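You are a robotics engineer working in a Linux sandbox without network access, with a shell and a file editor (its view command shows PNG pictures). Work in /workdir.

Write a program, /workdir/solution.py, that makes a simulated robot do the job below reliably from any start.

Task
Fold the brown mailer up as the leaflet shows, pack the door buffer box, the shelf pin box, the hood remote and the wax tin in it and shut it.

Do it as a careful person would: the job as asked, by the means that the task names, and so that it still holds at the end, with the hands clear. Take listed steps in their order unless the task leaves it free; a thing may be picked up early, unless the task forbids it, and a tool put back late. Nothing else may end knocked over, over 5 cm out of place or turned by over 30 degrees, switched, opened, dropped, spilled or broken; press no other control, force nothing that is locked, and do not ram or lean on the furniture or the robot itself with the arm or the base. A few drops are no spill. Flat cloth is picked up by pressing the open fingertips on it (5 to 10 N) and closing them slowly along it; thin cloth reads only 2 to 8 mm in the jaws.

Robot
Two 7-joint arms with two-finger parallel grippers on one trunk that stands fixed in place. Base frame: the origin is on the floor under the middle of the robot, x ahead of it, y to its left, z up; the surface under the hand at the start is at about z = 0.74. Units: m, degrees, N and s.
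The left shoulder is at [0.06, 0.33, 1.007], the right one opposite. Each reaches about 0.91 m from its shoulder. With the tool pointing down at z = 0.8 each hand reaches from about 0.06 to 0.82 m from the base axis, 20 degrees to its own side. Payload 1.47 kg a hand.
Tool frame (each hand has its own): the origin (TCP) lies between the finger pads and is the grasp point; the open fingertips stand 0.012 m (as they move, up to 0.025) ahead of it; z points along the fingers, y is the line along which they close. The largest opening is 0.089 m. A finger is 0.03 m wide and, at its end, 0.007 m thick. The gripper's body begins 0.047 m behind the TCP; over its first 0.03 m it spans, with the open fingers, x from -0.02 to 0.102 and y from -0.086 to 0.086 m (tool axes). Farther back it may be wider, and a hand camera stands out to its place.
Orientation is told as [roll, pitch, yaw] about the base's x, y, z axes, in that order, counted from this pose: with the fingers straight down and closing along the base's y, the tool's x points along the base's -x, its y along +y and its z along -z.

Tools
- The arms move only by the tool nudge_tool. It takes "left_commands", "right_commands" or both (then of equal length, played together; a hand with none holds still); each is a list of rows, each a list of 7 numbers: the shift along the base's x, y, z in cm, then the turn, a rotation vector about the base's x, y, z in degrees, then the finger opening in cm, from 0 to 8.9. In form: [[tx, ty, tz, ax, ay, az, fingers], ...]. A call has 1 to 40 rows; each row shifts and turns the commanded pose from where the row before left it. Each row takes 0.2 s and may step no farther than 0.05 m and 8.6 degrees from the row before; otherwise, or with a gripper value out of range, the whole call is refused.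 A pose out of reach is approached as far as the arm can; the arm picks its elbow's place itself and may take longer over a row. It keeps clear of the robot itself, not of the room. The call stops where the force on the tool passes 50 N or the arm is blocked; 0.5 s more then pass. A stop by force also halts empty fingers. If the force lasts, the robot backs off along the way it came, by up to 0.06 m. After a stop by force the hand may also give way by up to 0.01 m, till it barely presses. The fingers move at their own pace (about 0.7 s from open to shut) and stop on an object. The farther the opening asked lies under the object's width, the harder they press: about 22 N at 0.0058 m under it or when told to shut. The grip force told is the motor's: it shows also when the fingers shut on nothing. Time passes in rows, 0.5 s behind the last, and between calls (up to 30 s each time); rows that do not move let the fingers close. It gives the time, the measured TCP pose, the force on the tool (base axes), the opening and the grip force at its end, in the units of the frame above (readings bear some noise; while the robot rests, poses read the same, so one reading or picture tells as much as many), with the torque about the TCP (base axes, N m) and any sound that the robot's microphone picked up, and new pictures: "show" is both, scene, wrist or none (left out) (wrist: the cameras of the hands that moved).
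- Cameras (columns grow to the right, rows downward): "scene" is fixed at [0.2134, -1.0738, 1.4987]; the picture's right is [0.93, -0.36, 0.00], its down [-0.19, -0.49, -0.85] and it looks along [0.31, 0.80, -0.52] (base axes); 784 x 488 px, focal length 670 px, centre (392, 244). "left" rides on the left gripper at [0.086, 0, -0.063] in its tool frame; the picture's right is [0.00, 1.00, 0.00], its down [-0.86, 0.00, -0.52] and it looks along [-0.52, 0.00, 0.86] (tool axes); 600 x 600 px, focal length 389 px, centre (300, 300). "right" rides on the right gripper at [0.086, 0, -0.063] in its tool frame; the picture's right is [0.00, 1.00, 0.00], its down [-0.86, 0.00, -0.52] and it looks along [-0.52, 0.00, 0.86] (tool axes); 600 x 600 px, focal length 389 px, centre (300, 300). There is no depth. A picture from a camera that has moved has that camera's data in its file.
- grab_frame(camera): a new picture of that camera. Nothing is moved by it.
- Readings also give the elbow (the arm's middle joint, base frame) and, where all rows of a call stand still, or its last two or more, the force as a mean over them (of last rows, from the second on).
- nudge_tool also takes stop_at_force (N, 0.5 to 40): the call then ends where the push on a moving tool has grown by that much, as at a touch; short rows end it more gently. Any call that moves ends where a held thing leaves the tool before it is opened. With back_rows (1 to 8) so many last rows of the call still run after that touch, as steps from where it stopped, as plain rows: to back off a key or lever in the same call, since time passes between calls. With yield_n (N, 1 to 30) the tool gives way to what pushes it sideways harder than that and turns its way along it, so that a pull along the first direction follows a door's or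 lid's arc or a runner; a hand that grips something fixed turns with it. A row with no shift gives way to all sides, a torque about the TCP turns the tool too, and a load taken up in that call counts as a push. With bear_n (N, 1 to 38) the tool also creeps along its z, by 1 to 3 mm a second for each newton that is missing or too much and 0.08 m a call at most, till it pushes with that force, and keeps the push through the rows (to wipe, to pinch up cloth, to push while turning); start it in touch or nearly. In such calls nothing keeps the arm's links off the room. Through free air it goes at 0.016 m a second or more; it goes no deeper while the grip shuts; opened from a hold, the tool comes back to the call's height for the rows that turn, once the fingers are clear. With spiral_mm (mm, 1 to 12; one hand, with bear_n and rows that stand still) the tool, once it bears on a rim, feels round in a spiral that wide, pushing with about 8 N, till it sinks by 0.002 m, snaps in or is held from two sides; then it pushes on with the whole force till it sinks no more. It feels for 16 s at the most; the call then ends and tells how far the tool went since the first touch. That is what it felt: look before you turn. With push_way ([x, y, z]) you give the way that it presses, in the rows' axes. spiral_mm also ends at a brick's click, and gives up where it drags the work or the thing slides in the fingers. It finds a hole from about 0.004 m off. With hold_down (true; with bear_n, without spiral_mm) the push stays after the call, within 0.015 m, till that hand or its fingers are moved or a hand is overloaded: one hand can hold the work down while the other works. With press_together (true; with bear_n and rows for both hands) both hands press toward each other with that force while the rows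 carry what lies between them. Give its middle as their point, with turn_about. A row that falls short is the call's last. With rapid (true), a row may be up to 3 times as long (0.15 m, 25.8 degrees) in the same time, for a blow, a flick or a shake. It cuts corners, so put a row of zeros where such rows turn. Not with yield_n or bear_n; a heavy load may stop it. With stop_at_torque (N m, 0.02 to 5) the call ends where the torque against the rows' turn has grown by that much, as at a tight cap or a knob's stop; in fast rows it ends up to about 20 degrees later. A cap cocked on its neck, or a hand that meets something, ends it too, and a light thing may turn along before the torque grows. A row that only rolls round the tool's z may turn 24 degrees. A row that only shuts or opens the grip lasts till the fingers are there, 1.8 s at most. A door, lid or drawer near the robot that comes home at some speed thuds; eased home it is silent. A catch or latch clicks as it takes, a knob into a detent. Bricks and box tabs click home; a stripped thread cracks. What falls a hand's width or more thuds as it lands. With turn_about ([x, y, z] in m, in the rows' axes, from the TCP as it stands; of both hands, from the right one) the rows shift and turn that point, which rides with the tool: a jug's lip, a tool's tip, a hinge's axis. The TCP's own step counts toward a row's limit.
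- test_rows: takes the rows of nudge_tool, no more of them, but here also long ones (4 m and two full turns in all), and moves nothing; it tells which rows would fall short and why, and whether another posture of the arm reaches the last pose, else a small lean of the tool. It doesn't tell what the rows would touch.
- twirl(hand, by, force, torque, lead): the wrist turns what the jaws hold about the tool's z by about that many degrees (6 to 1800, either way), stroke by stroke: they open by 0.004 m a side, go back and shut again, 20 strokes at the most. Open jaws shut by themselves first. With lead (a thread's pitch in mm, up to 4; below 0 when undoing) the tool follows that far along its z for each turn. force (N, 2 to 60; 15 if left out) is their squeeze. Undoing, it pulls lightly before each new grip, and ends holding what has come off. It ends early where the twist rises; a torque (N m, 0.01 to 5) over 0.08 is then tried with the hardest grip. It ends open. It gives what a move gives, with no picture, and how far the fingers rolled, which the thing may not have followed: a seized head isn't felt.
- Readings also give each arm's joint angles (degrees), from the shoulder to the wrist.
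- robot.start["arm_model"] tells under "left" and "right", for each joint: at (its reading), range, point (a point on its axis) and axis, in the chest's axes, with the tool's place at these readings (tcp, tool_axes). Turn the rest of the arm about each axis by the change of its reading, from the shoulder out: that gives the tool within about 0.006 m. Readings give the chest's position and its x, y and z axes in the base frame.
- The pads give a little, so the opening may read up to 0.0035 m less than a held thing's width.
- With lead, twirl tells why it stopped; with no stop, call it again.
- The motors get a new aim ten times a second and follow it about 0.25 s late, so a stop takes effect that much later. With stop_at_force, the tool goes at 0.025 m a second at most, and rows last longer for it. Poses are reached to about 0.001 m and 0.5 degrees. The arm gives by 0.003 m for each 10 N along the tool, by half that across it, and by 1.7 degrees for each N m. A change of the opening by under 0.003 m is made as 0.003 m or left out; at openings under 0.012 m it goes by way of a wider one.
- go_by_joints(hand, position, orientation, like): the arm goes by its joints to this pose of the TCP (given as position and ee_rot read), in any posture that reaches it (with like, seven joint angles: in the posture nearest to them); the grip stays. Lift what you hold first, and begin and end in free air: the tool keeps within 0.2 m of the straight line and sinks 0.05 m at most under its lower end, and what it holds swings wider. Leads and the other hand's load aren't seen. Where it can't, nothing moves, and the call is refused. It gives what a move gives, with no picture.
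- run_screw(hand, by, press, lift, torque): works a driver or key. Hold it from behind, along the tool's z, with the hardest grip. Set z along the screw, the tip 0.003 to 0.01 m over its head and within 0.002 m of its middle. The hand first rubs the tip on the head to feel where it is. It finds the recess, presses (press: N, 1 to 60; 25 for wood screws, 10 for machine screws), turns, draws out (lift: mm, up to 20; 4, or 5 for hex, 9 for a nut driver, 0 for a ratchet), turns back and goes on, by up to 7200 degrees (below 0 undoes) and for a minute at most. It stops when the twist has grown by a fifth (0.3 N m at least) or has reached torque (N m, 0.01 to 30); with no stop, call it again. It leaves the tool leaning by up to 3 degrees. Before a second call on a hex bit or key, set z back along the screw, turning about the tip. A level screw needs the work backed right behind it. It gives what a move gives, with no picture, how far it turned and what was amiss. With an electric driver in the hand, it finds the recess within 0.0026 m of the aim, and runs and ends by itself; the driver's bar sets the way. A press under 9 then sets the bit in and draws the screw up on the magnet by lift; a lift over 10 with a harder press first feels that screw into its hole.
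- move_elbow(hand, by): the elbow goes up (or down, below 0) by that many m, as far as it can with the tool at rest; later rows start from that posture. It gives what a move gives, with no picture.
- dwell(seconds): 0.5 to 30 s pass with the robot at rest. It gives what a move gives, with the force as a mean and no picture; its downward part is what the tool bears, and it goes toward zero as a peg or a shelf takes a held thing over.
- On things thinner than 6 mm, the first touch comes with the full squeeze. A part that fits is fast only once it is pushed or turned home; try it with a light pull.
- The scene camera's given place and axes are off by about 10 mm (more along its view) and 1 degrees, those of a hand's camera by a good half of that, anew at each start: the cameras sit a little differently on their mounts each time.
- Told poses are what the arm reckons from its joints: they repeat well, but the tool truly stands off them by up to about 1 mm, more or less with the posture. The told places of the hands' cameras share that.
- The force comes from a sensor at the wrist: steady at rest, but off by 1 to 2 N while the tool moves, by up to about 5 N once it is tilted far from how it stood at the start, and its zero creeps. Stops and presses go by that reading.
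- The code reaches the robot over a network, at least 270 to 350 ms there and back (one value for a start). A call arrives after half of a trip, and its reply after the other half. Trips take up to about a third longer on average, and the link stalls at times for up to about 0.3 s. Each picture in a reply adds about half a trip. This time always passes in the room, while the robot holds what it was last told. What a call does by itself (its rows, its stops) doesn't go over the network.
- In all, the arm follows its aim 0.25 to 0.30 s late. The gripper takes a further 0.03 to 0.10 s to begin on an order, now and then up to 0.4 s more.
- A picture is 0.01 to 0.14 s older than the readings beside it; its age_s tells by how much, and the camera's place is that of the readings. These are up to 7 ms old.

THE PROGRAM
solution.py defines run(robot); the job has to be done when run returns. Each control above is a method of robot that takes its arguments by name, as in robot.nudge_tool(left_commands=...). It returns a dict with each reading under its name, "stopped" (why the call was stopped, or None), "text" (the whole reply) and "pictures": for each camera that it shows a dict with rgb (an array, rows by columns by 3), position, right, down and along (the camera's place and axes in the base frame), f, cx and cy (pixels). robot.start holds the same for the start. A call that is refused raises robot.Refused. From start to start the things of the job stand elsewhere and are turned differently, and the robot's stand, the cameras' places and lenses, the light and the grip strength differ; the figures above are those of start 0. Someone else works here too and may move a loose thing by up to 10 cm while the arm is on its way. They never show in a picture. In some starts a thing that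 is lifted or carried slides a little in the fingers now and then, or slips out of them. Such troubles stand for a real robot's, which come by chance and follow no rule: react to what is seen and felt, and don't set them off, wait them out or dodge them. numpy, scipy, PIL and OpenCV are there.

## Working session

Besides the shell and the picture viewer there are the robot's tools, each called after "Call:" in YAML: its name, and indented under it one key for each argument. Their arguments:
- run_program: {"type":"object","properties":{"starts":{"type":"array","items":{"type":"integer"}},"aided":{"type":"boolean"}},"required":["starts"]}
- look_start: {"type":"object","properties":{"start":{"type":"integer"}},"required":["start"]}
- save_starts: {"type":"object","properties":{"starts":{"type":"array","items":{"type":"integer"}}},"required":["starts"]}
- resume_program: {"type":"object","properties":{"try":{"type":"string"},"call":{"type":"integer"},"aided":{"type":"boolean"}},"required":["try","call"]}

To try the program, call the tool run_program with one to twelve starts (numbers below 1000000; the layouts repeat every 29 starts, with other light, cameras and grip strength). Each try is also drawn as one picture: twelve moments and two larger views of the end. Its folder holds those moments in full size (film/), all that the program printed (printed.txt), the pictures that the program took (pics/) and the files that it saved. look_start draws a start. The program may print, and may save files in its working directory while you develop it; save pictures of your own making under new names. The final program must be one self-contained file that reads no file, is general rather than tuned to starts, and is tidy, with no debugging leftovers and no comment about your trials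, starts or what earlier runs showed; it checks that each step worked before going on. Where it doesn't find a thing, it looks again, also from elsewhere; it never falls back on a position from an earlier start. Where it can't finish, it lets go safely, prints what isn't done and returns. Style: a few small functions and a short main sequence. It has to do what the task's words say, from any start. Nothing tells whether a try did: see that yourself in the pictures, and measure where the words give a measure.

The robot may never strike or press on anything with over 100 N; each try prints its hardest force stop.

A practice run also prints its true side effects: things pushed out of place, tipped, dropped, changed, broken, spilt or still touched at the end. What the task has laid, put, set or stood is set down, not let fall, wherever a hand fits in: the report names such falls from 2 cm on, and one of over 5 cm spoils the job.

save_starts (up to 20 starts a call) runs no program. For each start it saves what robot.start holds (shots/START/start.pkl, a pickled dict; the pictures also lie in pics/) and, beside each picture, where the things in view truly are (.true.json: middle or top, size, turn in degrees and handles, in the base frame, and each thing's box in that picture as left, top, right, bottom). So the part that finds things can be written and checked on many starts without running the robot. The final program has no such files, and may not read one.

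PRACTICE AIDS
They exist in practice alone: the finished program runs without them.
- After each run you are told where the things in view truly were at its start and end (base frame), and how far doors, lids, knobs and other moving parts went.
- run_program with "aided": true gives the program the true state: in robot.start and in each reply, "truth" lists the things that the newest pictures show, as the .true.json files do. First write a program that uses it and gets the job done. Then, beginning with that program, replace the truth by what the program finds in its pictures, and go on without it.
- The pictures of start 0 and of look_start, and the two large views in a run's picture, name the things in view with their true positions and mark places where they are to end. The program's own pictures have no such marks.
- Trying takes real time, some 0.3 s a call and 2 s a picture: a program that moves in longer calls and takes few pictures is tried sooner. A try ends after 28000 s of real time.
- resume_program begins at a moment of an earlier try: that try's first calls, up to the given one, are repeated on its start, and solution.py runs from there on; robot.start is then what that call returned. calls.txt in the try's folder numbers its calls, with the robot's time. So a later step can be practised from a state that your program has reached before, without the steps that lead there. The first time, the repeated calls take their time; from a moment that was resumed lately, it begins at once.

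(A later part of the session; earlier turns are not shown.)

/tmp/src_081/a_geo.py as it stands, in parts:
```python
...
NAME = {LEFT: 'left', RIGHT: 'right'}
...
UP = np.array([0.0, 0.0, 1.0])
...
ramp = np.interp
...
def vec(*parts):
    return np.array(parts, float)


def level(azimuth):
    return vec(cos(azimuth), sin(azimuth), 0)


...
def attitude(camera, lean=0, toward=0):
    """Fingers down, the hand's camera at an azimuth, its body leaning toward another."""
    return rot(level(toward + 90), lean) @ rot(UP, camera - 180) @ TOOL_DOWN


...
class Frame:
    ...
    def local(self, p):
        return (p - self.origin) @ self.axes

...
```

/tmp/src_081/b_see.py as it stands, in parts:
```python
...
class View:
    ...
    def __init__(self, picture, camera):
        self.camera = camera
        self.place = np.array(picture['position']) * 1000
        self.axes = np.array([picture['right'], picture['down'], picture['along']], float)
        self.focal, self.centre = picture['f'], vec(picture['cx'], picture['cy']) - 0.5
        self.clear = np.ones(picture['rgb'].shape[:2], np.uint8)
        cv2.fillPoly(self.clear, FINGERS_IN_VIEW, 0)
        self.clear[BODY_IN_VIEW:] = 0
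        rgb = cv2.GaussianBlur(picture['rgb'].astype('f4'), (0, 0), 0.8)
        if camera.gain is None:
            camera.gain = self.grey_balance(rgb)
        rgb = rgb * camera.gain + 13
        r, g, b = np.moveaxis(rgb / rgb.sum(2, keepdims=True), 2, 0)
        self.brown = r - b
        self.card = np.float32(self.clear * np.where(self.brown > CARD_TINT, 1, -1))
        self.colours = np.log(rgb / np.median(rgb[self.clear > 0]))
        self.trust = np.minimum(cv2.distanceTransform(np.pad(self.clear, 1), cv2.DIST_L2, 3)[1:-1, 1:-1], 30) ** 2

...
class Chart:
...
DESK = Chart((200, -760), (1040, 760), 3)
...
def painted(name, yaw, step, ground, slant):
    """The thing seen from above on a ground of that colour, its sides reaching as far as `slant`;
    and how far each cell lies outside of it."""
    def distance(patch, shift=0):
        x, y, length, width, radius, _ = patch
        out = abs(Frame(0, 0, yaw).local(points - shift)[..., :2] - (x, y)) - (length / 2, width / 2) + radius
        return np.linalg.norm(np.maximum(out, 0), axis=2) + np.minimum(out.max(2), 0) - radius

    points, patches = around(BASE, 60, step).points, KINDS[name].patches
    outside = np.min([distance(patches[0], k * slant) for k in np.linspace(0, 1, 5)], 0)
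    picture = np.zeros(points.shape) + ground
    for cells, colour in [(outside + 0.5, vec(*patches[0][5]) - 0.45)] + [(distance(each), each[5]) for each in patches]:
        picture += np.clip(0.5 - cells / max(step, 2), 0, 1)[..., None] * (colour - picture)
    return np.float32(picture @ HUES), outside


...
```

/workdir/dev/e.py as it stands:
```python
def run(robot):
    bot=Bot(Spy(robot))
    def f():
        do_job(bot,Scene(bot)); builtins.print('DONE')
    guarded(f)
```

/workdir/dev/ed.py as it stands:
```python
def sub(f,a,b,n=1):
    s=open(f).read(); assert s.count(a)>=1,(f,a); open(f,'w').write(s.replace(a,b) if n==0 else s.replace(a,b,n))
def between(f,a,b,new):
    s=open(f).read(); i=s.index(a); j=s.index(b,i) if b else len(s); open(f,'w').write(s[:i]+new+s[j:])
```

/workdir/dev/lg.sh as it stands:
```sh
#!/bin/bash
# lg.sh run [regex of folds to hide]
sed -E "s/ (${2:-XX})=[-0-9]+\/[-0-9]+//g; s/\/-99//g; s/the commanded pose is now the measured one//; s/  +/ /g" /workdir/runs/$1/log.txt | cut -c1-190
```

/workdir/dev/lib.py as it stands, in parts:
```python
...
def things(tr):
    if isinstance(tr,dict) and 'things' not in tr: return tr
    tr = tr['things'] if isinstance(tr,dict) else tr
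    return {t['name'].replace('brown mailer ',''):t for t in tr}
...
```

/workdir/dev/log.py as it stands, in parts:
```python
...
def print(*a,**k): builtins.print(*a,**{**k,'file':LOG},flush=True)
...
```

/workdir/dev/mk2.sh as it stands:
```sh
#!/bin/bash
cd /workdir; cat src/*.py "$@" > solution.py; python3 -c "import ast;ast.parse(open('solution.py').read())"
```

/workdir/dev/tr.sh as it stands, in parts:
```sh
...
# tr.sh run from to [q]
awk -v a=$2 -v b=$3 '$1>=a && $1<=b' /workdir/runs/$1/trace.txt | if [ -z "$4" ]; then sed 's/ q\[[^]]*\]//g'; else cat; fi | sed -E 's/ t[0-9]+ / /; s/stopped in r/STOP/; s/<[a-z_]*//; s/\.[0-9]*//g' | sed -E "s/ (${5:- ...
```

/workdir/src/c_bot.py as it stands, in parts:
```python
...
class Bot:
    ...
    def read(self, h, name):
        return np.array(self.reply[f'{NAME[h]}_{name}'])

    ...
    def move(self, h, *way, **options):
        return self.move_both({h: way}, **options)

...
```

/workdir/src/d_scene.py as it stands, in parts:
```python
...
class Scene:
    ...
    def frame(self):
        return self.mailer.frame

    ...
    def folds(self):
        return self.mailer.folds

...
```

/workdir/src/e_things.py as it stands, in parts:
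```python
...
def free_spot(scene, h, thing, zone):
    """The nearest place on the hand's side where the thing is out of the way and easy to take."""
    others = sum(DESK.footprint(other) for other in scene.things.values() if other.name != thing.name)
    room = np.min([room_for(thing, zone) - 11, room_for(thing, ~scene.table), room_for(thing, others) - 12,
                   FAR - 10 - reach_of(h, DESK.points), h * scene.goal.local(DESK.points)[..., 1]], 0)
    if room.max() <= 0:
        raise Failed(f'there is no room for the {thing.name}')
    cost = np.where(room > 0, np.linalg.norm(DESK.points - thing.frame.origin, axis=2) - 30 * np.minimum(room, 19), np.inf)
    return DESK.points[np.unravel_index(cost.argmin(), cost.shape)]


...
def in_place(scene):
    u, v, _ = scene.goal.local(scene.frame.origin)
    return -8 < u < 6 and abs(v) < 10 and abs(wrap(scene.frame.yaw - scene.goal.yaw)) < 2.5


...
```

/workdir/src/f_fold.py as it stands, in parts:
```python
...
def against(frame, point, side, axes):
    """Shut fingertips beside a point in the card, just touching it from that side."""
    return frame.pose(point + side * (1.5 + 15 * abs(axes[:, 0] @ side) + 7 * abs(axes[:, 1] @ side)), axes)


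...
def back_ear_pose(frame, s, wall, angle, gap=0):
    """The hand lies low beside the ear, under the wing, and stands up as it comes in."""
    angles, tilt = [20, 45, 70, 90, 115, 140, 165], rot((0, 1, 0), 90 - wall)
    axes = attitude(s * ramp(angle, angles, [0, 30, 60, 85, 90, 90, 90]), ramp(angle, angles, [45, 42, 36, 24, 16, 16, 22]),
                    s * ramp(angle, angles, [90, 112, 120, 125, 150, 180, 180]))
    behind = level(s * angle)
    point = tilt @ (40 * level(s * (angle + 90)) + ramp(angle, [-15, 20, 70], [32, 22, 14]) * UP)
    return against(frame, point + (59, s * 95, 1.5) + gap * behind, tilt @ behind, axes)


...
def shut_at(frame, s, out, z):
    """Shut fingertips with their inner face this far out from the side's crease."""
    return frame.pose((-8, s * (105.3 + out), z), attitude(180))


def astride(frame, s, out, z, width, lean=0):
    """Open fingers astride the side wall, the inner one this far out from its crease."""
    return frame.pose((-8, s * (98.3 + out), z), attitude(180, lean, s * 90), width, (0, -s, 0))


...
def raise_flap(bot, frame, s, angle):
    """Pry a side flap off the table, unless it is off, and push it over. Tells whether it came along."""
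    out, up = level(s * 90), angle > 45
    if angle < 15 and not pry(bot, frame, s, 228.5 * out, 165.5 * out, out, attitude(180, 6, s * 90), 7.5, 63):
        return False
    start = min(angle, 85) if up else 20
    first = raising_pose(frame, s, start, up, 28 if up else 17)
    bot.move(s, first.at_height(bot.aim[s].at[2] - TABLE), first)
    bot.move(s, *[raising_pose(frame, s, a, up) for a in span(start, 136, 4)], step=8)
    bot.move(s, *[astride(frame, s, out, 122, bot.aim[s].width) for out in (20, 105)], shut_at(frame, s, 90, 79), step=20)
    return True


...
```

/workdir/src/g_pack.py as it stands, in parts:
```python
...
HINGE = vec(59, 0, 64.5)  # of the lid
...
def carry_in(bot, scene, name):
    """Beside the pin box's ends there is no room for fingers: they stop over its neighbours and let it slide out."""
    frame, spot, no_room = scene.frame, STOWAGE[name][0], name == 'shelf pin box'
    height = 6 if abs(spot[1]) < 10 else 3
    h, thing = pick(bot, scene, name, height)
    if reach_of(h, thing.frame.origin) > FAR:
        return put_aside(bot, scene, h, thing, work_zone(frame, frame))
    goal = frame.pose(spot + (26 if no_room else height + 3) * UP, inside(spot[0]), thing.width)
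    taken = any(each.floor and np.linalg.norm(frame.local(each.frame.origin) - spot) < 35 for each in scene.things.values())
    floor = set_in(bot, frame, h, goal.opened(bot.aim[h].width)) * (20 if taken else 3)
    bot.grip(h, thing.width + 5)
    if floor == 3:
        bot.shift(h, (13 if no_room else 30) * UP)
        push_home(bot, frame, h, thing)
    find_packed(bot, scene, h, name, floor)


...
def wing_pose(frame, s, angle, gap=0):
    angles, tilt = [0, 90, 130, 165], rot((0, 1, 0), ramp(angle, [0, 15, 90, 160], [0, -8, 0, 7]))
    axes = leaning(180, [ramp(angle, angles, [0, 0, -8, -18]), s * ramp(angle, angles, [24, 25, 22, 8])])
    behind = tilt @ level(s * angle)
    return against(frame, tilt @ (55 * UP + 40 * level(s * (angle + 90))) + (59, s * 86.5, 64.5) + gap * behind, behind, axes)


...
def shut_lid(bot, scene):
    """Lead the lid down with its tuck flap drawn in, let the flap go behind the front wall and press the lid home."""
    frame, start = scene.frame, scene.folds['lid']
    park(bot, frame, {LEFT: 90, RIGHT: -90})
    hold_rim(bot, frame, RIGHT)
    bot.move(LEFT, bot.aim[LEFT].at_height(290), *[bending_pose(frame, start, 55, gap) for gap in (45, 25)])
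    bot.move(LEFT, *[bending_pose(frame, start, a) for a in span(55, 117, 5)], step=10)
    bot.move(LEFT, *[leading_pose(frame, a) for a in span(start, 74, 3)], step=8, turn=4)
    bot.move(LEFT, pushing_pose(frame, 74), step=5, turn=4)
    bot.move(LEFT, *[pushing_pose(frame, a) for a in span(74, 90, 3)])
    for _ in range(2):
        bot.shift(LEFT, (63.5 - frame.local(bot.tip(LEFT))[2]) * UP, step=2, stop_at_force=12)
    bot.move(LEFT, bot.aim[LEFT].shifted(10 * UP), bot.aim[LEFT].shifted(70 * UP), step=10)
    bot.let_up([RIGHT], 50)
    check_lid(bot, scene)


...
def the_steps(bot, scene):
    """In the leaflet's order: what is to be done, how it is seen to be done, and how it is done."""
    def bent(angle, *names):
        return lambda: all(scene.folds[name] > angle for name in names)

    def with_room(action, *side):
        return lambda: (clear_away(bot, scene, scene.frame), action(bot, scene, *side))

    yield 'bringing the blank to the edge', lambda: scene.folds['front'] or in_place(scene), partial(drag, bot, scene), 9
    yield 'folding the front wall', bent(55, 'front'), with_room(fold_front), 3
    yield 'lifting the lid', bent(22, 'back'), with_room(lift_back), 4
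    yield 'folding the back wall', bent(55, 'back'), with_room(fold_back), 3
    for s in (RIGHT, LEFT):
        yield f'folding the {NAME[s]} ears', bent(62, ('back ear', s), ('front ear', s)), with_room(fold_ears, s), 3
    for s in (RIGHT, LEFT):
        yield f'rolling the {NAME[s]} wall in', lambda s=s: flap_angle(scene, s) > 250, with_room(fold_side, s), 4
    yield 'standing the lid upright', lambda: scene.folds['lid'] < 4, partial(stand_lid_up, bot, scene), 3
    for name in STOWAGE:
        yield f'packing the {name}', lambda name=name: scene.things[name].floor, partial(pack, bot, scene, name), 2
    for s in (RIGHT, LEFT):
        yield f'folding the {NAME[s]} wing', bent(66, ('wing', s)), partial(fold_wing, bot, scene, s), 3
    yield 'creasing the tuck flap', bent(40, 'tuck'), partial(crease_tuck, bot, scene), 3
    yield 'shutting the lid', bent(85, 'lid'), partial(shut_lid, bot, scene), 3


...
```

```bash
cd /workdir; dev/lg.sh 083_start603 'feL|beL|feR|beR|oR|toR|iR|oL|toL|iL|f|b' | cut -c1-140; grep shut_lid runs/083_start603/trace.txt | tail -4 | sed 's/ q\[[^]]*\]//g; s/<[a-z_]*//; s/|r [^T]*//' | cut -c1-150
```

```text
#3 F(490.0,46.0,0.0) 0.00 err[0. 0. 0.]
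#6 F(491.2,46.9,-0.2) 0.96 err[ 1.2 0.9 -0.2]
== 6 carry_in hood remote t=767
== 10 draw_apart hood remote F(641.0,-220.0,274.0)
#10 aside hood remote F(641.0,-220.0,274.0) [ 671. -211.]
#24 F(491.3,46.6,-0.2) 0.97 err[ 1.3 0.6 -0.2]
#47 F(491.4,46.5,-0.2) 0.96 err[ 1.4 0.5 -0.2]
 in box hood remote 3 [-6.2 61. ] (array([-6.6, 60.4, 11. ]), 90.0, 0)
== 47 carry_in door buffer box t=872
#70 F(491.4,46.9,-0.1) 0.96 err[ 1.4 0.9 -0.1]
 in box door buffer box 3 [ -3.9 -54. ] (array([ -4.3, -53.9, 11. ]), -1.0, 0)
== 70 carry_in shelf pin box t=928
 lowered -5.4
#93 F(491.9,46.6,-0.1) 0.97 err[ 0.9 0.6 -0.1]
 not seen hood remote [0.485, 0.107, 0.751]
 in box shelf pin box 3 [31. 6.1] (array([32.1, 4.4, 12. ]), 90.0, 0)
== 93 carry_in wax tin t=987
#113 F(491.9,46.7,-0.1) 0.97 err[ 0.9 0.7 -0.1]
 not seen hood remote [0.485, 0.109, 0.751]
 in box wax tin 3 [-23. 5.] (array([-21.9, 4.2, 12. ]), -72.0, 0)
== 113 fold_wing -1 t=1046
#129 F(494.8,44.0,-2.0) 0.95 err[ 0.8 1. -0.2] wiR=93/89
== 129 fold_wing 1 t=1107
#145 F(496.7,44.5,-1.6) 0.96 err[ 1.7 0.5 -0.2] wiL=82/84 wiR=95/89
== 145 crease_tuck t=1161
#161 F(496.9,45.5,-1.4) 0.97 err[0.9 0.5 0. ] t=48/49 wiL=78/84 wiR=93/89
== 161 shut_lid t=1207
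#180 F(496.7,46.1,-1.3) 0.98 err[ 0.7 1.1 -0.1] l=83/91 t=88 wiL=78/88 wiR=93/89
#183 F(496.3,44.5,-1.2) 0.00 err[ 0.3 -0.5 -0. ] l=87/91 t=88/89 wiL=90/88 wiR=90/89
174 t1243 shut_lid |L [-45.3 45. 63.6] F[0. -0.2 1.] w68 T[-0.9 -0.5] 0.4 toR=93 feR=90 wiR=89 oR=90 iR=86 l=91 t=89 f=90 toL=95 feL=90
175 t1245 shut_lid |L [-45.1 45.8 133.1] F[0.2 0.1 -0.8] w68 T[-0.9 -0.5] 0.4 toR=93 feR=90 wiR=89 oR=90 iR=86 beR=90 toL=95 l=91 t=89 f=90 b=91
176 t1248 let_up stopped in r |R [-28.3 -103.6 65.1] F[-0.9 -0.9 1.] w36 T[-0.9 -0.5] 0.4 toR=93 feR=90 wiR=89 oR=90 iR=86 beR=90 l=91 toL=95 t=89 f=9
177 t1249 let_up |R [-28.3 -103.8 113.5] F[-0.8 -0.3 0.4] w35 T[-0.9 -0.5] 0.4 toR=93 wiR=89 feR=90 oR=90 iR=86 l=91 toL=95 beR=90 t=89 f=90 b=91
```

```bash
cd /workdir; for r in runs/081_*; do tail -1 $r/log.txt | grep -o " l=[-0-9/]*"; done | tr '\n' ' '; sed -i 's/(63.5 - frame.local/(64 - frame.local/' src/g_pack.py; awk 'length>120{print FILENAME": "FNR": "length}' src/*.py; python3 -m pyflakes --version 2>&1 | head -1; ls runs/083_start603/film | tail -3
```

```text
 l=87/89  l=88/88  l=88/88  l=88/88  l=87/90  l=87/91  l=88/90  l=88/90  l=88/92  l=88/91 src/b_see.py: 270: 121
src/e_things.py: 152: 123
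src/f_fold.py: 123: 124
src/f_fold.py: 199: 122
src/g_pack.py: 108: 124
src/g_pack.py: 141: 126
src/g_pack.py: 235: 121
python3.13: No module named pyflakes
09_954s.png
10_1121s.png
11_1265s.png
```

View /workdir/runs/083_start603/film.png

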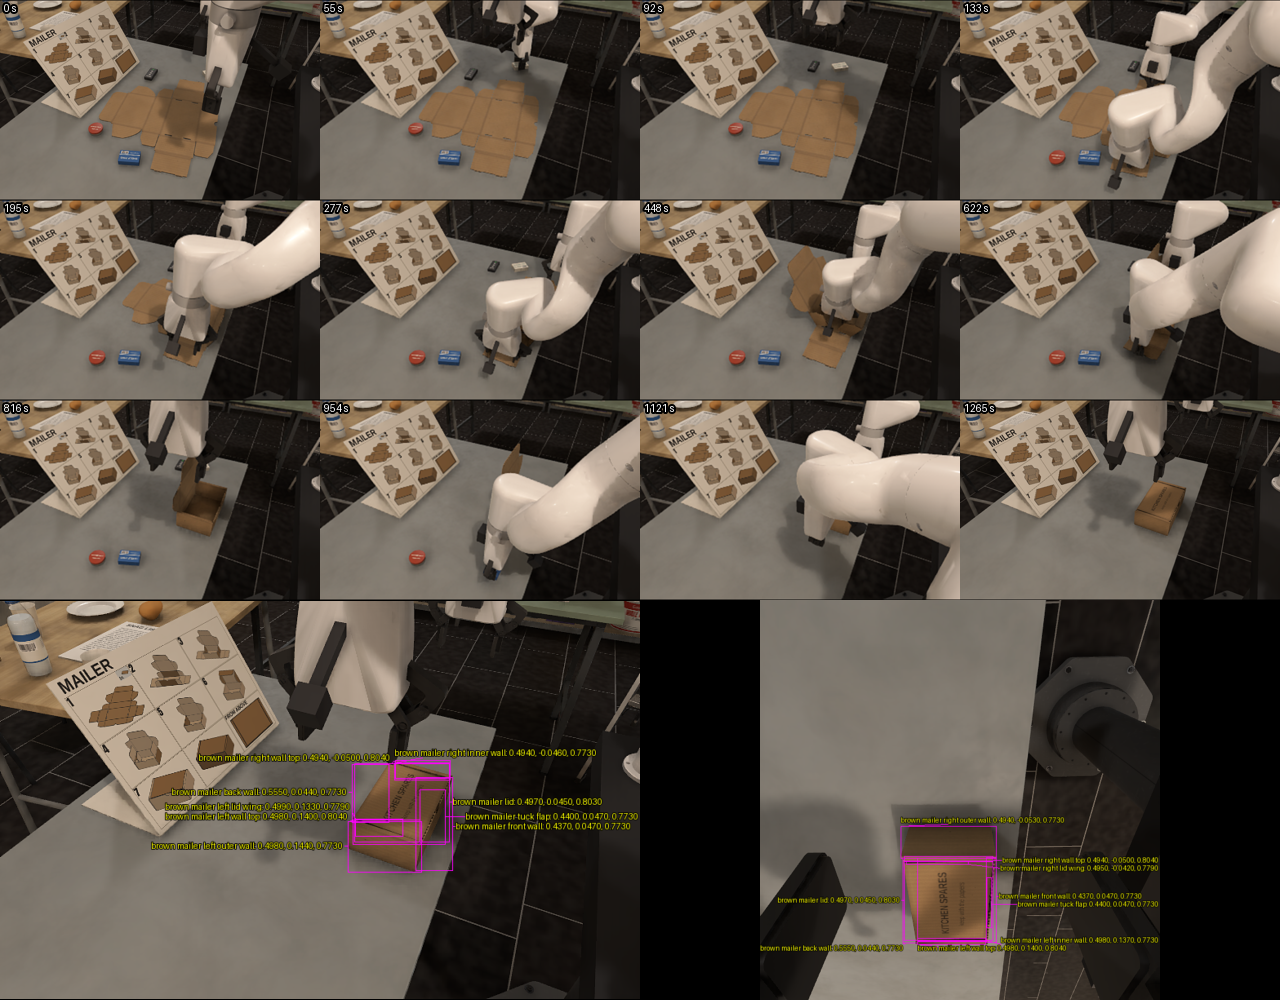

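```bash
cd /workdir; python3 - <<'E'
exec(open('dev/ed.py').read())
sub('src/b_see.py','''    for cells, colour in [(outside + 0.5, vec(*patches[0][5]) - 0.45)] + [(distance(each), each[5]) for each in patches]:
''','''    sides = (outside + 0.5, vec(*patches[0][5]) - 0.45)
    for cells, colour in [sides] + [(distance(each), each[5]) for each in patches]:
''')
sub('src/e_things.py','''    cost = np.where(room > 0, np.linalg.norm(DESK.points - thing.frame.origin, axis=2) - 30 * np.minimum(room, 19), np.inf)
''','''    way = np.linalg.norm(DESK.points - thing.frame.origin, axis=2)
    cost = np.where(room > 0, way - 30 * np.minimum(room, 19), np.inf)
''')
sub('src/f_fold.py','''    axes = attitude(s * ramp(angle, angles, [0, 30, 60, 85, 90, 90, 90]), ramp(angle, angles, [45, 42, 36, 24, 16, 16, 22]),
''','''    axes = attitude(s * ramp(angle, angles, [0, 30, 60, 85, 90, 90, 90]),
                    ramp(angle, angles, [45, 42, 36, 24, 16, 16, 22]),
''')
sub('src/f_fold.py','''    bot.move(s, *[astride(frame, s, out, 122, bot.aim[s].width) for out in (20, 105)], shut_at(frame, s, 90, 79), step=20)
''','''    back_over = [astride(frame, s, out, 122, bot.aim[s].width) for out in (20, 105)]
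    bot.move(s, *back_over, shut_at(frame, s, 90, 79), step=20)
''')
sub('src/g_pack.py','''    taken = any(each.floor and np.linalg.norm(frame.local(each.frame.origin) - spot) < 35 for each in scene.things.values())
''','''    taken = any(each.floor and np.linalg.norm(frame.local(each.frame.origin) - spot) < 35
                for each in scene.things.values())
''')
sub('src/g_pack.py','''    return against(frame, tilt @ (55 * UP + 40 * level(s * (angle + 90))) + (59, s * 86.5, 64.5) + gap * behind, behind, axes)
''','''    point = tilt @ (55 * UP + 40 * level(s * (angle + 90))) + HINGE + (0, s * 86.5, 0)
    return against(frame, point + gap * behind, behind, axes)
''')
sub('src/g_pack.py','''        yield f'folding the {NAME[s]} ears', bent(62, ('back ear', s), ('front ear', s)), with_room(fold_ears, s), 3
''','''        yield f'folding the {NAME[s]} ears', bent(62, ('back ear', s), ('front ear', s)), with_room(fold_ears, s), 3
''')
sub('src/g_pack.py','''    yield 'bringing the blank to the edge', lambda: scene.folds['front'] or in_place(scene), partial(drag, bot, scene), 9
''','''    yield 'bringing the blank to the edge', partial(in_place, scene), partial(drag, bot, scene), 9
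''')
E
awk 'length>120{print FILENAME": "FNR": "length}' src/*.py; cat src/*.py > /tmp/all.py; python3 - <<'E'
import ast,re
s=open('/tmp/all.py').read(); t=ast.parse(s)
names=[n.id for n in ast.walk(t) if isinstance(n,ast.Name) and isinstance(n.ctx,ast.Load)]+[n.attr for n in ast.walk(t) if isinstance(n,ast.Attribute)]
for n in ast.walk(t):
    if isinstance(n,(ast.FunctionDef,ast.ClassDef)):
        if n.name not in names and not n.name.startswith('__'): print('unused def',n.name)
    if isinstance(n,ast.FunctionDef):
        used={x.id for x in ast.walk(n) if isinstance(x,ast.Name) and isinstance(x.ctx,ast.Load)}
        for a in n.args.args:
            if a.arg not in used and a.arg!='self': print('unused arg',n.name,a.arg)
        for x in ast.walk(n):
            if isinstance(x,ast.Name) and isinstance(x.ctx,ast.Store) and x.id not in used and x.id!='_': print('unused var',n.name,x.id)
    if isinstance(n,(ast.Import,ast.ImportFrom)):
        for a in n.names:
            if (a.asname or a.name) not in names: print('unused import',a.name)
for n in t.body:
    if isinstance(n,ast.Assign):
        for x in ast.walk(n):
            if isinstance(x,ast.Name) and isinstance(x.ctx,ast.Store) and x.id not in names: print('unused const',x.id)
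print(len(s.split('\n')))
E
dev/mk2.sh dev/log.py dev/e.py; rm -rf /tmp/src_084; cp -r src /tmp/src_084
```

```text
unused def run
unused var __init__ g
1691
```

```bash
cd /workdir; python3 - <<'E'
exec(open('dev/ed.py').read())
sub('src/b_see.py','''        r, g, b = np.moveaxis(rgb / rgb.sum(2, keepdims=True), 2, 0)
        self.brown = r - b
''','''        self.brown = (rgb[..., 0] - rgb[..., 2]) / rgb.sum(2)
''')
E
dev/mk2.sh dev/log.py dev/e.py
```

```text
(no output)
```

Call:
run_program:
  starts: [611,612,613,614,616,617,619,620,622,624,626,627]
  aided: true

```text
start 611: the program ran to its end; ended at 1131 s after 450 calls; force stops 0; side effects: none; picture: runs/084_start611/film.png
truly, at the start (base frame, m): brown mailer middle [0.597, -0.004, 0.741], turned -122.0 degrees; door buffer box middle [0.566, -0.354, 0.748], turned -64.0 degrees; brown mailer inside top [0.601, -0.006, 0.743], turned -122.0 degrees; shelf pin box middle [0.645, 0.301, 0.749], turned -39.0 degrees; hood remote middle [0.758, -0.341, 0.748], turned 136.0 degrees; wax tin middle [0.475, 0.198, 0.749], turned 122.0 degrees; brown mailer right inner wall middle [0.491, -0.172, 0.741], turned to 0.0 degrees (shut 90.0, open 0.0); brown mailer front wall middle [0.521, 0.045, 0.741], turned to 0.0 degrees (shut 90.0, open 0.0); brown mailer right wall top middle [0.509, -0.143, 0.741], turned to 0.0 degrees (shut 90.0, open 0.0); brown mailer left front ear middle [0.587, 0.147, 0.741], turned to -0.0 degrees (shut 90.0, open 0.0); brown mailer right outer wall middle [0.528, -0.113, 0.741], turned to -0.0 degrees (shut 90.0, open 0.0); brown mailer right front ear middle [0.457, -0.058, 0.741], turned to -0.0 degrees (shut 90.0, open 0.0); brown mailer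 right back ear middle [0.608, -0.154, 0.741], turned to 0.0 degrees (shut 90.0, open 0.0); brown mailer left outer wall middle [0.667, 0.106, 0.741], turned to -0.0 degrees (shut 90.0, open 0.0); brown mailer left wall top middle [0.686, 0.136, 0.741], turned to 0.0 degrees (shut 90.0, open 0.0); brown mailer left inner wall middle [0.704, 0.165, 0.741], turned to 0.0 degrees (shut 90.0, open 0.0)
truly, at the end (base frame, m): brown mailer right wall top middle [0.488, -0.103, 0.804], turned to 91.4 degrees (shut 90.0, open 0.0); brown mailer right outer wall middle [0.488, -0.107, 0.773], turned to 89.6 degrees (shut 90.0, open 0.0); brown mailer right lid wing middle [0.489, -0.096, 0.78], turned to 89.0 degrees (shut 90.0, open 0.0); brown mailer right inner wall middle [0.488, -0.1, 0.773], turned to 88.0 degrees (shut 90.0, open 0.0); brown mailer lid middle [0.492, -0.008, 0.803], turned to 90.5 degrees (shut 90.0, open 0.0); brown mailer left wall top middle [0.495, 0.087, 0.804], turned to 91.3 degrees (shut 90.0, open 0.0); brown mailer tuck flap middle [0.435, -0.006, 0.774], turned to 89.1 degrees (shut 90.0, open 0.0); brown mailer front wall middle [0.432, -0.006, 0.773], turned to 89.5 degrees (shut 90.0, open 0.0); brown mailer back wall middle [0.55, -0.011, 0.773], turned to 90.8 degrees (shut 90.0, open 0.0); brown mailer left lid wing middle [0.496, 0.079, 0.78], turned to 89.0 degrees (shut 90.0, open 0.0); brown mailer left outer wall middle [0.496, 0.09, 0.773], turned to 89.6 degrees (shut 90.0, open 0.0); brown mailer left inner wall middle [0.495, 0.083, 0.773], turned to 88.0 degrees (shut 90.0, open 0.0)
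truly, parts that move: brown mailer right inner wall turns from 90 (shut) to 0 (open) degrees: 0 at the start, 0 to 108.8 on the way, 88 at the end; brown mailer front wall turns from 90 (shut) to 0 (open) degrees: 0 at the start, 0 to 134.7 on the way, 89.5 at the end; brown mailer right wall top turns from 90 (shut) to 0 (open) degrees: 0 at the start, -0.6 to 98.1 on the way, 91.4 at the end; brown mailer left front ear turns from 90 (shut) to 0 (open) degrees: -0 at the start, -1.3 to 136.9 on the way, 89.5 at the end; brown mailer right outer wall turns from 90 (shut) to 0 (open) degrees: -0 at the start, -0.1 to 90.4 on the way, 89.6 at the end; brown mailer right front ear turns from 90 (shut) to 0 (open) degrees: -0 at the start, -1.3 to 137 on the way, 89.5 at the end; brown mailer right back ear turns from 90 (shut) to 0 (open) degrees: 0 at the start, -1.1 to 132 on the way, 89.5 at the end; brown mailer left outer wall turns from 90 (shut) to 0 (open) degrees: -0 at the start, -0.1 to 90.4 on the way, 89.6 at the end
DONE

start 612: the program ran to its end; ended at 1218 s after 460 calls; force stops 0; side effects: none; picture: runs/084_start612/film.png
truly, at the start (base frame, m): brown mailer middle [0.521, -0.109, 0.741], turned -108.0 degrees; door buffer box middle [0.571, -0.511, 0.748], turned 66.0 degrees; brown mailer inside top [0.525, -0.11, 0.743], turned -108.0 degrees; shelf pin box middle [0.473, 0.131, 0.749], turned -160.0 degrees; hood remote middle [0.781, -0.344, 0.748], turned 83.0 degrees; wax tin middle [0.571, 0.227, 0.749], turned 65.0 degrees; brown mailer right front ear middle [0.399, -0.197, 0.741], turned to -0.0 degrees (shut 90.0, open 0.0); brown mailer right wall top middle [0.471, -0.266, 0.741], turned to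 0.0 degrees (shut 90.0, open 0.0); brown mailer right outer wall middle [0.481, -0.232, 0.741], turned to -0.0 degrees (shut 90.0, open 0.0); brown mailer right inner wall middle [0.46, -0.298, 0.741], turned to 0.0 degrees (shut 90.0, open 0.0); brown mailer front wall middle [0.435, -0.081, 0.741], turned to 0.0 degrees (shut 90.0, open 0.0); brown mailer right back ear middle [0.569, -0.251, 0.741], turned to 0.0 degrees (shut 90.0, open 0.0); brown mailer left front ear middle [0.473, 0.034, 0.741], turned to -0.0 degrees (shut 90.0, open 0.0); brown mailer back wall middle [0.607, -0.136, 0.741], turned to -0.0 degrees (shut 90.0, open 0.0); brown mailer left outer wall middle [0.561, 0.015, 0.741], turned to -0.0 degrees (shut 90.0, open 0.0); brown mailer left wall top middle [0.571, 0.048, 0.741], turned to 0.0 degrees (shut 90.0, open 0.0)
truly, at the end (base frame, m): brown mailer right wall top middle [0.487, -0.161, 0.804], turned to 93.1 degrees (shut 90.0, open 0.0); brown mailer right outer wall middle [0.487, -0.165, 0.773], turned to 89.6 degrees (shut 90.0, open 0.0); brown mailer right lid wing middle [0.488, -0.154, 0.779], turned to 89.0 degrees (shut 90.0, open 0.0); brown mailer right inner wall middle [0.487, -0.158, 0.773], turned to 86.2 degrees (shut 90.0, open 0.0); brown mailer lid middle [0.488, -0.066, 0.802], turned to 91.5 degrees (shut 90.0, open 0.0); brown mailer left wall top middle [0.489, 0.029, 0.805], turned to 89.6 degrees (shut 90.0, open 0.0); brown mailer front wall middle [0.428, -0.066, 0.773], turned to 89.5 degrees (shut 90.0, open 0.0); brown mailer tuck flap middle [0.431, -0.066, 0.772], turned to 88.1 degrees (shut 90.0, open 0.0); brown mailer back wall middle [0.546, -0.067, 0.773], turned to 90.8 degrees (shut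 90.0, open 0.0); brown mailer left outer wall middle [0.489, 0.032, 0.773], turned to 89.6 degrees (shut 90.0, open 0.0); brown mailer left lid wing middle [0.49, 0.021, 0.779], turned to 89.1 degrees (shut 90.0, open 0.0); brown mailer left inner wall middle [0.489, 0.025, 0.774], turned to 89.8 degrees (shut 90.0, open 0.0)
truly, parts that move: brown mailer right front ear turns from 90 (shut) to 0 (open) degrees: -0 at the start, -1.4 to 137.4 on the way, 89.5 at the end; brown mailer right wall top turns from 90 (shut) to 0 (open) degrees: 0 at the start, -0.5 to 98.4 on the way, 93.1 at the end; brown mailer right outer wall turns from 90 (shut) to 0 (open) degrees: -0 at the start, -0.1 to 90.4 on the way, 89.6 at the end; brown mailer right inner wall turns from 90 (shut) to 0 (open) degrees: 0 at the start, 0 to 109.5 on the way, 86.2 at the end; brown mailer front wall turns from 90 (shut) to 0 (open) degrees: 0 at the start, 0 to 134.9 on the way, 89.5 at the end; brown mailer right back ear turns from 90 (shut) to 0 (open) degrees: 0 at the start, -1.1 to 132.7 on the way, 89.5 at the end; brown mailer left front ear turns from 90 (shut) to 0 (open) degrees: -0 at the start, -1.4 to 135.3 on the way, 89.5 at the end; brown mailer back wall turns from 90 (shut) to 0 (open) degrees: -0 at the start, -0 to 90.8 on the way, 90.8 at the end
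DONE

start 613: the program ran to its end; ended at 1447 s after 592 calls; force stops 0; side effects: none; picture: runs/084_start613/film.png
truly, at the start (base frame, m): brown mailer middle [0.612, 0.052, 0.741], turned 57.0 degrees; door buffer box middle [0.513, -0.327, 0.748], turned -156.0 degrees; brown mailer inside top [0.609, 0.054, 0.743], turned 57.0 degrees; shelf pin box middle [0.518, 0.341, 0.749], turned -41.0 degrees; hood remote middle [0.676, -0.352, 0.748], turned 89.0 degrees; wax tin middle [0.8, 0.292, 0.749], turned 24.0 degrees; brown mailer tuck flap middle [0.39, 0.195, 0.741], turned to -0.0 degrees (shut 90.0, open 0.0); brown mailer lid middle [0.461, 0.149, 0.741], turned to -0.0 degrees (shut 90.0, open 0.0); brown mailer right lid wing middle [0.52, 0.242, 0.741], turned to 0.0 degrees (shut 90.0, open 0.0); brown mailer left inner wall middle [0.505, -0.115, 0.741], turned to 0.0 degrees (shut 90.0, open 0.0); brown mailer left lid wing middle [0.401, 0.057, 0.741], turned to 0.0 degrees (shut 90.0, open 0.0); brown mailer back wall middle [0.536, 0.101, 0.741], turned to -0.0 degrees (shut 90.0, open 0.0); brown mailer left wall top middle [0.523, -0.087, 0.741], turned to 0.0 degrees (shut 90.0, open 0.0); brown mailer right back ear middle [0.603, 0.202, 0.741], turned to 0.0 degrees (shut 90.0, open 0.0); brown mailer left back ear middle [0.472, -0.002, 0.741], turned to 0.0 degrees (shut 90.0, open 0.0); brown mailer left outer wall middle [0.542, -0.057, 0.741], turned to -0.0 degrees (shut 90.0, open 0.0)
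truly, at the end (base frame, m): brown mailer middle [0.483, 0.046, 0.741], turned -87.0 degrees; brown mailer right wall top middle [0.487, -0.049, 0.804], turned to 92.8 degrees (shut 90.0, open 0.0); brown mailer right outer wall middle [0.487, -0.052, 0.773], turned to 89.6 degrees (shut 90.0, open 0.0); brown mailer right lid wing middle [0.487, -0.041, 0.779], turned to 89.0 degrees (shut 90.0, open 0.0); brown mailer right inner wall middle [0.487, -0.045, 0.773], turned to 86.6 degrees (shut 90.0, open 0.0); brown mailer lid middle [0.483, 0.046, 0.802], turned to 91.1 degrees (shut 90.0, open 0.0); brown mailer left wall top middle [0.478, 0.141, 0.804], turned to 92.8 degrees (shut 90.0, open 0.0); brown mailer front wall middle [0.423, 0.043, 0.773], turned to 89.2 degrees (shut 90.0, open 0.0); brown mailer tuck flap middle [0.426, 0.043, 0.772], turned to 88.5 degrees (shut 90.0, open 0.0); brown mailer back wall middle [0.541, 0.049, 0.773], turned to 91.2 degrees (shut 90.0, open 0.0); brown mailer left outer wall middle [0.478, 0.144, 0.773], turned to 89.6 degrees (shut 90.0, open 0.0); brown mailer left lid wing middle [0.479, 0.133, 0.779], turned to 89.0 degrees (shut 90.0, open 0.0); brown mailer left inner wall middle [0.478, 0.137, 0.773], turned to 86.5 degrees (shut 90.0, open 0.0)
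truly, parts that move: brown mailer tuck flap turns from 90 (shut) to 0 (open) degrees: -0 at the start, -0.4 to 110.2 on the way, 88.5 at the end; brown mailer lid turns from 90 (shut) to 0 (open) degrees: -0 at the start, -3.6 to 91.1 on the way, 91.1 at the end; brown mailer right lid wing turns from 90 (shut) to 0 (open) degrees: 0 at the start, -1.3 to 164.7 on the way, 89 at the end; brown mailer left inner wall turns from 90 (shut) to 0 (open) degrees: 0 at the start, 0 to 108.2 on the way, 86.5 at the end; brown mailer left lid wing turns from 90 (shut) to 0 (open) degrees: 0 at the start, 0 to 167.5 on the way, 89 at the end; brown mailer back wall turns from 90 (shut) to 0 (open) degrees: -0 at the start, -0 to 91.2 on the way, 91.2 at the end; brown mailer left wall top turns from 90 (shut) to 0 (open) degrees: 0 at the start, -0.1 to 99 on the way, 92.8 at the end; brown mailer right back ear turns from 90 (shut) to 0 (open) degrees: 0 at the start, -1.1 to 132.7 on the way, 89.5 at the end
DONE

start 614: the program ran to its end; ended at 1095 s after 421 calls; force stops 0; side effects: none; picture: runs/084_start614/film.png
truly, at the start (base frame, m): brown mailer middle [0.545, -0.095, 0.741], turned -70.0 degrees; door buffer box middle [0.531, -0.394, 0.748], turned 154.0 degrees; brown mailer inside top [0.549, -0.093, 0.743], turned -70.0 degrees; shelf pin box middle [0.601, 0.21, 0.749], turned -32.0 degrees; hood remote middle [0.683, -0.39, 0.748], turned -73.0 degrees; wax tin middle [0.602, 0.342, 0.749], turned -28.0 degrees; brown mailer left inner wall middle [0.477, 0.092, 0.741], turned to 0.0 degrees (shut 90.0, open 0.0); brown mailer left wall top middle [0.489, 0.06, 0.741], turned to 0.0 degrees (shut 90.0, open 0.0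); brown mailer left outer wall middle [0.501, 0.027, 0.741], turned to -0.0 degrees (shut 90.0, open 0.0); brown mailer left front ear middle [0.42, -0.012, 0.741], turned to -0.0 degrees (shut 90.0, open 0.0); brown mailer left back ear middle [0.587, 0.05, 0.741], turned to 0.0 degrees (shut 90.0, open 0.0); brown mailer right front ear middle [0.503, -0.239, 0.741], turned to -0.0 degrees (shut 90.0, open 0.0); brown mailer front wall middle [0.461, -0.126, 0.741], turned to 0.0 degrees (shut 90.0, open 0.0); brown mailer left lid wing middle [0.677, 0.071, 0.741], turned to 0.0 degrees (shut 90.0, open 0.0); brown mailer back wall middle [0.63, -0.064, 0.741], turned to -0.0 degrees (shut 90.0, open 0.0); brown mailer right outer wall middle [0.59, -0.217, 0.741], turned to -0.0 degrees (shut 90.0, open 0.0)
truly, at the end (base frame, m): brown mailer middle [0.488, -0.062, 0.741], turned -89.0 degrees; brown mailer right wall top middle [0.489, -0.157, 0.804], turned to 93.7 degrees (shut 90.0, open 0.0); brown mailer right outer wall middle [0.489, -0.161, 0.773], turned to 89.6 degrees (shut 90.0, open 0.0); brown mailer right lid wing middle [0.49, -0.15, 0.78], turned to 89.0 degrees (shut 90.0, open 0.0); brown mailer right inner wall middle [0.489, -0.154, 0.773], turned to 85.7 degrees (shut 90.0, open 0.0); brown mailer left wall top middle [0.487, 0.033, 0.805], turned to 85.0 degrees (shut 90.0, open 0.0); brown mailer lid middle [0.489, -0.062, 0.803], turned to 90.5 degrees (shut 90.0, open 0.0); brown mailer tuck flap middle [0.432, -0.063, 0.774], turned to 89.1 degrees (shut 90.0, open 0.0); brown mailer front wall middle [0.429, -0.063, 0.773], turned to 89.5 degrees (shut 90.0, open 0.0); brown mailer left lid wing middle [0.488, 0.025, 0.78],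 turned to 89.0 degrees (shut 90.0, open 0.0); brown mailer left outer wall middle [0.487, 0.036, 0.773], turned to 89.6 degrees (shut 90.0, open 0.0); brown mailer back wall middle [0.547, -0.061, 0.773], turned to 90.9 degrees (shut 90.0, open 0.0); brown mailer left inner wall middle [0.487, 0.029, 0.774], turned to 94.3 degrees (shut 90.0, open 0.0)
truly, parts that move: brown mailer left inner wall turns from 90 (shut) to 0 (open) degrees: 0 at the start, 0 to 108.5 on the way, 94.3 at the end; brown mailer left wall top turns from 90 (shut) to 0 (open) degrees: 0 at the start, -0.2 to 98.4 on the way, 85 at the end; brown mailer left outer wall turns from 90 (shut) to 0 (open) degrees: -0 at the start, -0.1 to 90.4 on the way, 89.6 at the end; brown mailer left front ear turns from 90 (shut) to 0 (open) degrees: -0 at the start, -1.3 to 135.7 on the way, 89.5 at the end; brown mailer left back ear turns from 90 (shut) to 0 (open) degrees: 0 at the start, -2.3 to 133.3 on the way, 89.5 at the end; brown mailer right front ear turns from 90 (shut) to 0 (open) degrees: -0 at the start, -1.3 to 137.2 on the way, 89.5 at the end; brown mailer front wall turns from 90 (shut) to 0 (open) degrees: 0 at the start, 0 to 134.7 on the way, 89.5 at the end; brown mailer left lid wing turns from 90 (shut) to 0 (open) degrees: 0 at the start, -0.2 to 165.5 on the way, 89 at the end
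DONE

start 616: the program ran to its end; ended at 1179 s after 450 calls; force stops 0; side effects: none; picture: runs/084_start616/film.png
truly, at the start (base frame, m): brown mailer middle [0.573, -0.035, 0.741], turned -84.0 degrees; door buffer box middle [0.721, -0.308, 0.748], turned 104.0 degrees; brown mailer inside top [0.577, -0.035, 0.743], turned -84.0 degrees; shelf pin box middle [0.549, 0.44, 0.749], turned -102.0 degrees; hood remote middle [0.485, -0.267, 0.748], turned 22.0 degrees; wax tin middle [0.578, 0.306, 0.749], turned 178.0 degrees; brown mailer left inner wall middle [0.553, 0.163, 0.741], turned to 0.0 degrees (shut 90.0, open 0.0); brown mailer left wall top middle [0.557, 0.129, 0.741], turned to 0.0 degrees (shut 90.0, open 0.0); brown mailer left front ear middle [0.472, 0.077, 0.741], turned to -0.0 degrees (shut 90.0, open 0.0); brown mailer left outer wall middle [0.56, 0.094, 0.741], turned to -0.0 degrees (shut 90.0, open 0.0); brown mailer right front ear middle [0.496, -0.164, 0.741], turned to -0.0 degrees (shut 90.0, open 0.0); brown mailer left back ear middle [0.65, 0.094, 0.741], turned to 0.0 degrees (shut 90.0, open 0.0); brown mailer front wall middle [0.483, -0.044, 0.741], turned to 0.0 degrees (shut 90.0, open 0.0); brown mailer right outer wall middle [0.585, -0.164, 0.741], turned to -0.0 degrees (shut 90.0, open 0.0); brown mailer right wall top middle [0.589, -0.199, 0.741], turned to 0.0 degrees (shut 90.0, open 0.0); brown mailer right inner wall middle [0.592, -0.233, 0.741], turned to 0.0 degrees (shut 90.0, open 0.0)
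truly, at the end (base frame, m): brown mailer right wall top middle [0.49, -0.134, 0.804], turned to 92.9 degrees (shut 90.0, open 0.0); brown mailer right outer wall middle [0.49, -0.138, 0.773], turned to 89.6 degrees (shut 90.0, open 0.0); brown mailer right lid wing middle [0.49, -0.127, 0.779], turned to 89.0 degrees (shut 90.0, open 0.0); brown mailer right inner wall middle [0.49, -0.131, 0.773], turned to 86.4 degrees (shut 90.0, open 0.0); brown mailer lid middle [0.489, -0.039, 0.802], turned to 91.1 degrees (shut 90.0, open 0.0); brown mailer left wall top middle [0.487, 0.056, 0.805], turned to 89.5 degrees (shut 90.0, open 0.0); brown mailer front wall middle [0.429, -0.04, 0.773], turned to 89.2 degrees (shut 90.0, open 0.0); brown mailer tuck flap middle [0.432, -0.04, 0.772], turned to 88.5 degrees (shut 90.0, open 0.0); brown mailer back wall middle [0.547, -0.038, 0.773], turned to 91.2 degrees (shut 90.0, open 0.0); brown mailer left outer wall middle [0.487, 0.059, 0.773], turned to 89.6 degrees (shut 90.0, open 0.0); brown mailer left lid wing middle [0.487, 0.048, 0.779], turned to 89.1 degrees (shut 90.0, open 0.0); brown mailer left inner wall middle [0.487, 0.052, 0.774], turned to 89.9 degrees (shut 90.0, open 0.0)
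truly, parts that move: brown mailer left inner wall turns from 90 (shut) to 0 (open) degrees: 0 at the start, 0 to 109.6 on the way, 89.9 at the end; brown mailer left wall top turns from 90 (shut) to 0 (open) degrees: 0 at the start, -0.8 to 98.3 on the way, 89.5 at the end; brown mailer left front ear turns from 90 (shut) to 0 (open) degrees: -0 at the start, -1.4 to 134.9 on the way, 89.5 at the end; brown mailer left outer wall turns from 90 (shut) to 0 (open) degrees: -0 at the start, -0 to 90.4 on the way, 89.6 at the end; brown mailer right front ear turns from 90 (shut) to 0 (open) degrees: -0 at the start, -1.4 to 136.4 on the way, 89.5 at the end; brown mailer left back ear turns from 90 (shut) to 0 (open) degrees: 0 at the start, -2.2 to 134.3 on the way, 89.5 at the end; brown mailer front wall turns from 90 (shut) to 0 (open) degrees: 0 at the start, 0 to 135 on the way, 89.2 at the end; brown mailer right outer wall turns from 90 (shut) to 0 (open) degrees: -0 at the start, -0.1 to 90.4 on the way, 89.6 at the end
DONE

start 617: the program ran to its end; ended at 1074 s after 471 calls; force stops 0; side effects: none; picture: runs/084_start617/film.png
truly, at the start (base frame, m): brown mailer middle [0.51, 0.035, 0.741], turned -99.0 degrees; door buffer box middle [0.775, -0.165, 0.748], turned 95.0 degrees; brown mailer inside top [0.514, 0.034, 0.743], turned -99.0 degrees; shelf pin box middle [0.487, 0.358, 0.749], turned -75.0 degrees; hood remote middle [0.636, -0.237, 0.748], turned 44.0 degrees; wax tin middle [0.701, 0.195, 0.749], turned -161.0 degrees; brown mailer left inner wall middle [0.541, 0.232, 0.741], turned to 0.0 degrees (shut 90.0, open 0.0); brown mailer left wall top middle [0.536, 0.198, 0.741], turned to 0.0 degrees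 (shut 90.0, open 0.0); brown mailer left front ear middle [0.441, 0.169, 0.741], turned to -0.0 degrees (shut 90.0, open 0.0); brown mailer left outer wall middle [0.53, 0.163, 0.741], turned to -0.0 degrees (shut 90.0, open 0.0); brown mailer right inner wall middle [0.479, -0.162, 0.741], turned to 0.0 degrees (shut 90.0, open 0.0); brown mailer right wall top middle [0.485, -0.128, 0.741], turned to 0.0 degrees (shut 90.0, open 0.0); brown mailer left back ear middle [0.617, 0.141, 0.741], turned to 0.0 degrees (shut 90.0, open 0.0); brown mailer right outer wall middle [0.49, -0.093, 0.741], turned to -0.0 degrees (shut 90.0, open 0.0); brown mailer right front ear middle [0.403, -0.071, 0.741], turned to -0.0 degrees (shut 90.0, open 0.0); brown mailer front wall middle [0.421, 0.049, 0.741], turned to 0.0 degrees (shut 90.0, open 0.0)
truly, at the end (base frame, m): brown mailer middle [0.715, 0.078, 0.741], turned -53.0 degrees; door buffer box middle [0.712, -0.315, 0.748], turned 94.0 degrees; brown mailer inside top [0.718, 0.08, 0.743], turned -53.0 degrees; shelf pin box middle [0.486, 0.417, 0.749], turned -76.0 degrees; hood remote middle [0.513, -0.307, 0.748], turned 44.0 degrees; wax tin middle [0.686, 0.362, 0.749], turned -161.0 degrees; brown mailer left lid wing middle [0.695, 0.201, 0.863], turned to -0.5 degrees (shut 90.0, open 0.0); brown mailer tuck flap middle [0.761, 0.113, 0.947], turned to 0.0 degrees (shut 90.0, open 0.0); brown mailer left inner wall middle [0.594, 0.236, 0.742], turned to 0.1 degrees (shut 90.0, open 0.0); brown mailer left back ear middle [0.68, 0.179, 0.772], turned to 76.0 degrees (shut 90.0, open 0.0); brown mailer left wall top middle [0.615, 0.209, 0.742], turned to 0.1 degrees (shut 90.0, open 0.0); brown mailer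 lid middle [0.762, 0.114, 0.862], turned to 1.9 degrees (shut 90.0, open 0.0); brown mailer left front ear middle [0.618, 0.143, 0.771], turned to 53.4 degrees (shut 90.0, open 0.0); brown mailer left outer wall middle [0.636, 0.181, 0.742], turned to 0.4 degrees (shut 90.0, open 0.0); brown mailer right wall top middle [0.773, 0.002, 0.805], turned to 89.6 degrees (shut 90.0, open 0.0); brown mailer right lid wing middle [0.829, 0.026, 0.863], turned to 1.2 degrees (shut 90.0, open 0.0)
truly, parts that move: brown mailer left inner wall turns from 90 (shut) to 0 (open) degrees: 0 at the start, 0 to 0.1 on the way, 0.1 at the end; brown mailer left wall top turns from 90 (shut) to 0 (open) degrees: 0 at the start, -0.1 to 0.1 on the way, 0.1 at the end; brown mailer left front ear turns from 90 (shut) to 0 (open) degrees: -0 at the start, -0.4 to 136.1 on the way, 53.4 at the end; brown mailer left outer wall turns from 90 (shut) to 0 (open) degrees: -0 at the start, -0 to 2.2 on the way, 0.4 at the end; brown mailer right inner wall turns from 90 (shut) to 0 (open) degrees: 0 at the start, 0 to 110.6 on the way, 89.7 at the end; brown mailer right wall top turns from 90 (shut) to 0 (open) degrees: 0 at the start, -0.8 to 98.1 on the way, 89.6 at the end; brown mailer left back ear turns from 90 (shut) to 0 (open) degrees: 0 at the start, -2.4 to 132.8 on the way, 76 at the end; brown mailer right outer wall turns from 90 (shut) to 0 (open) degrees: -0 at the start, -0.1 to 90.4 on the way, 89.6 at the end
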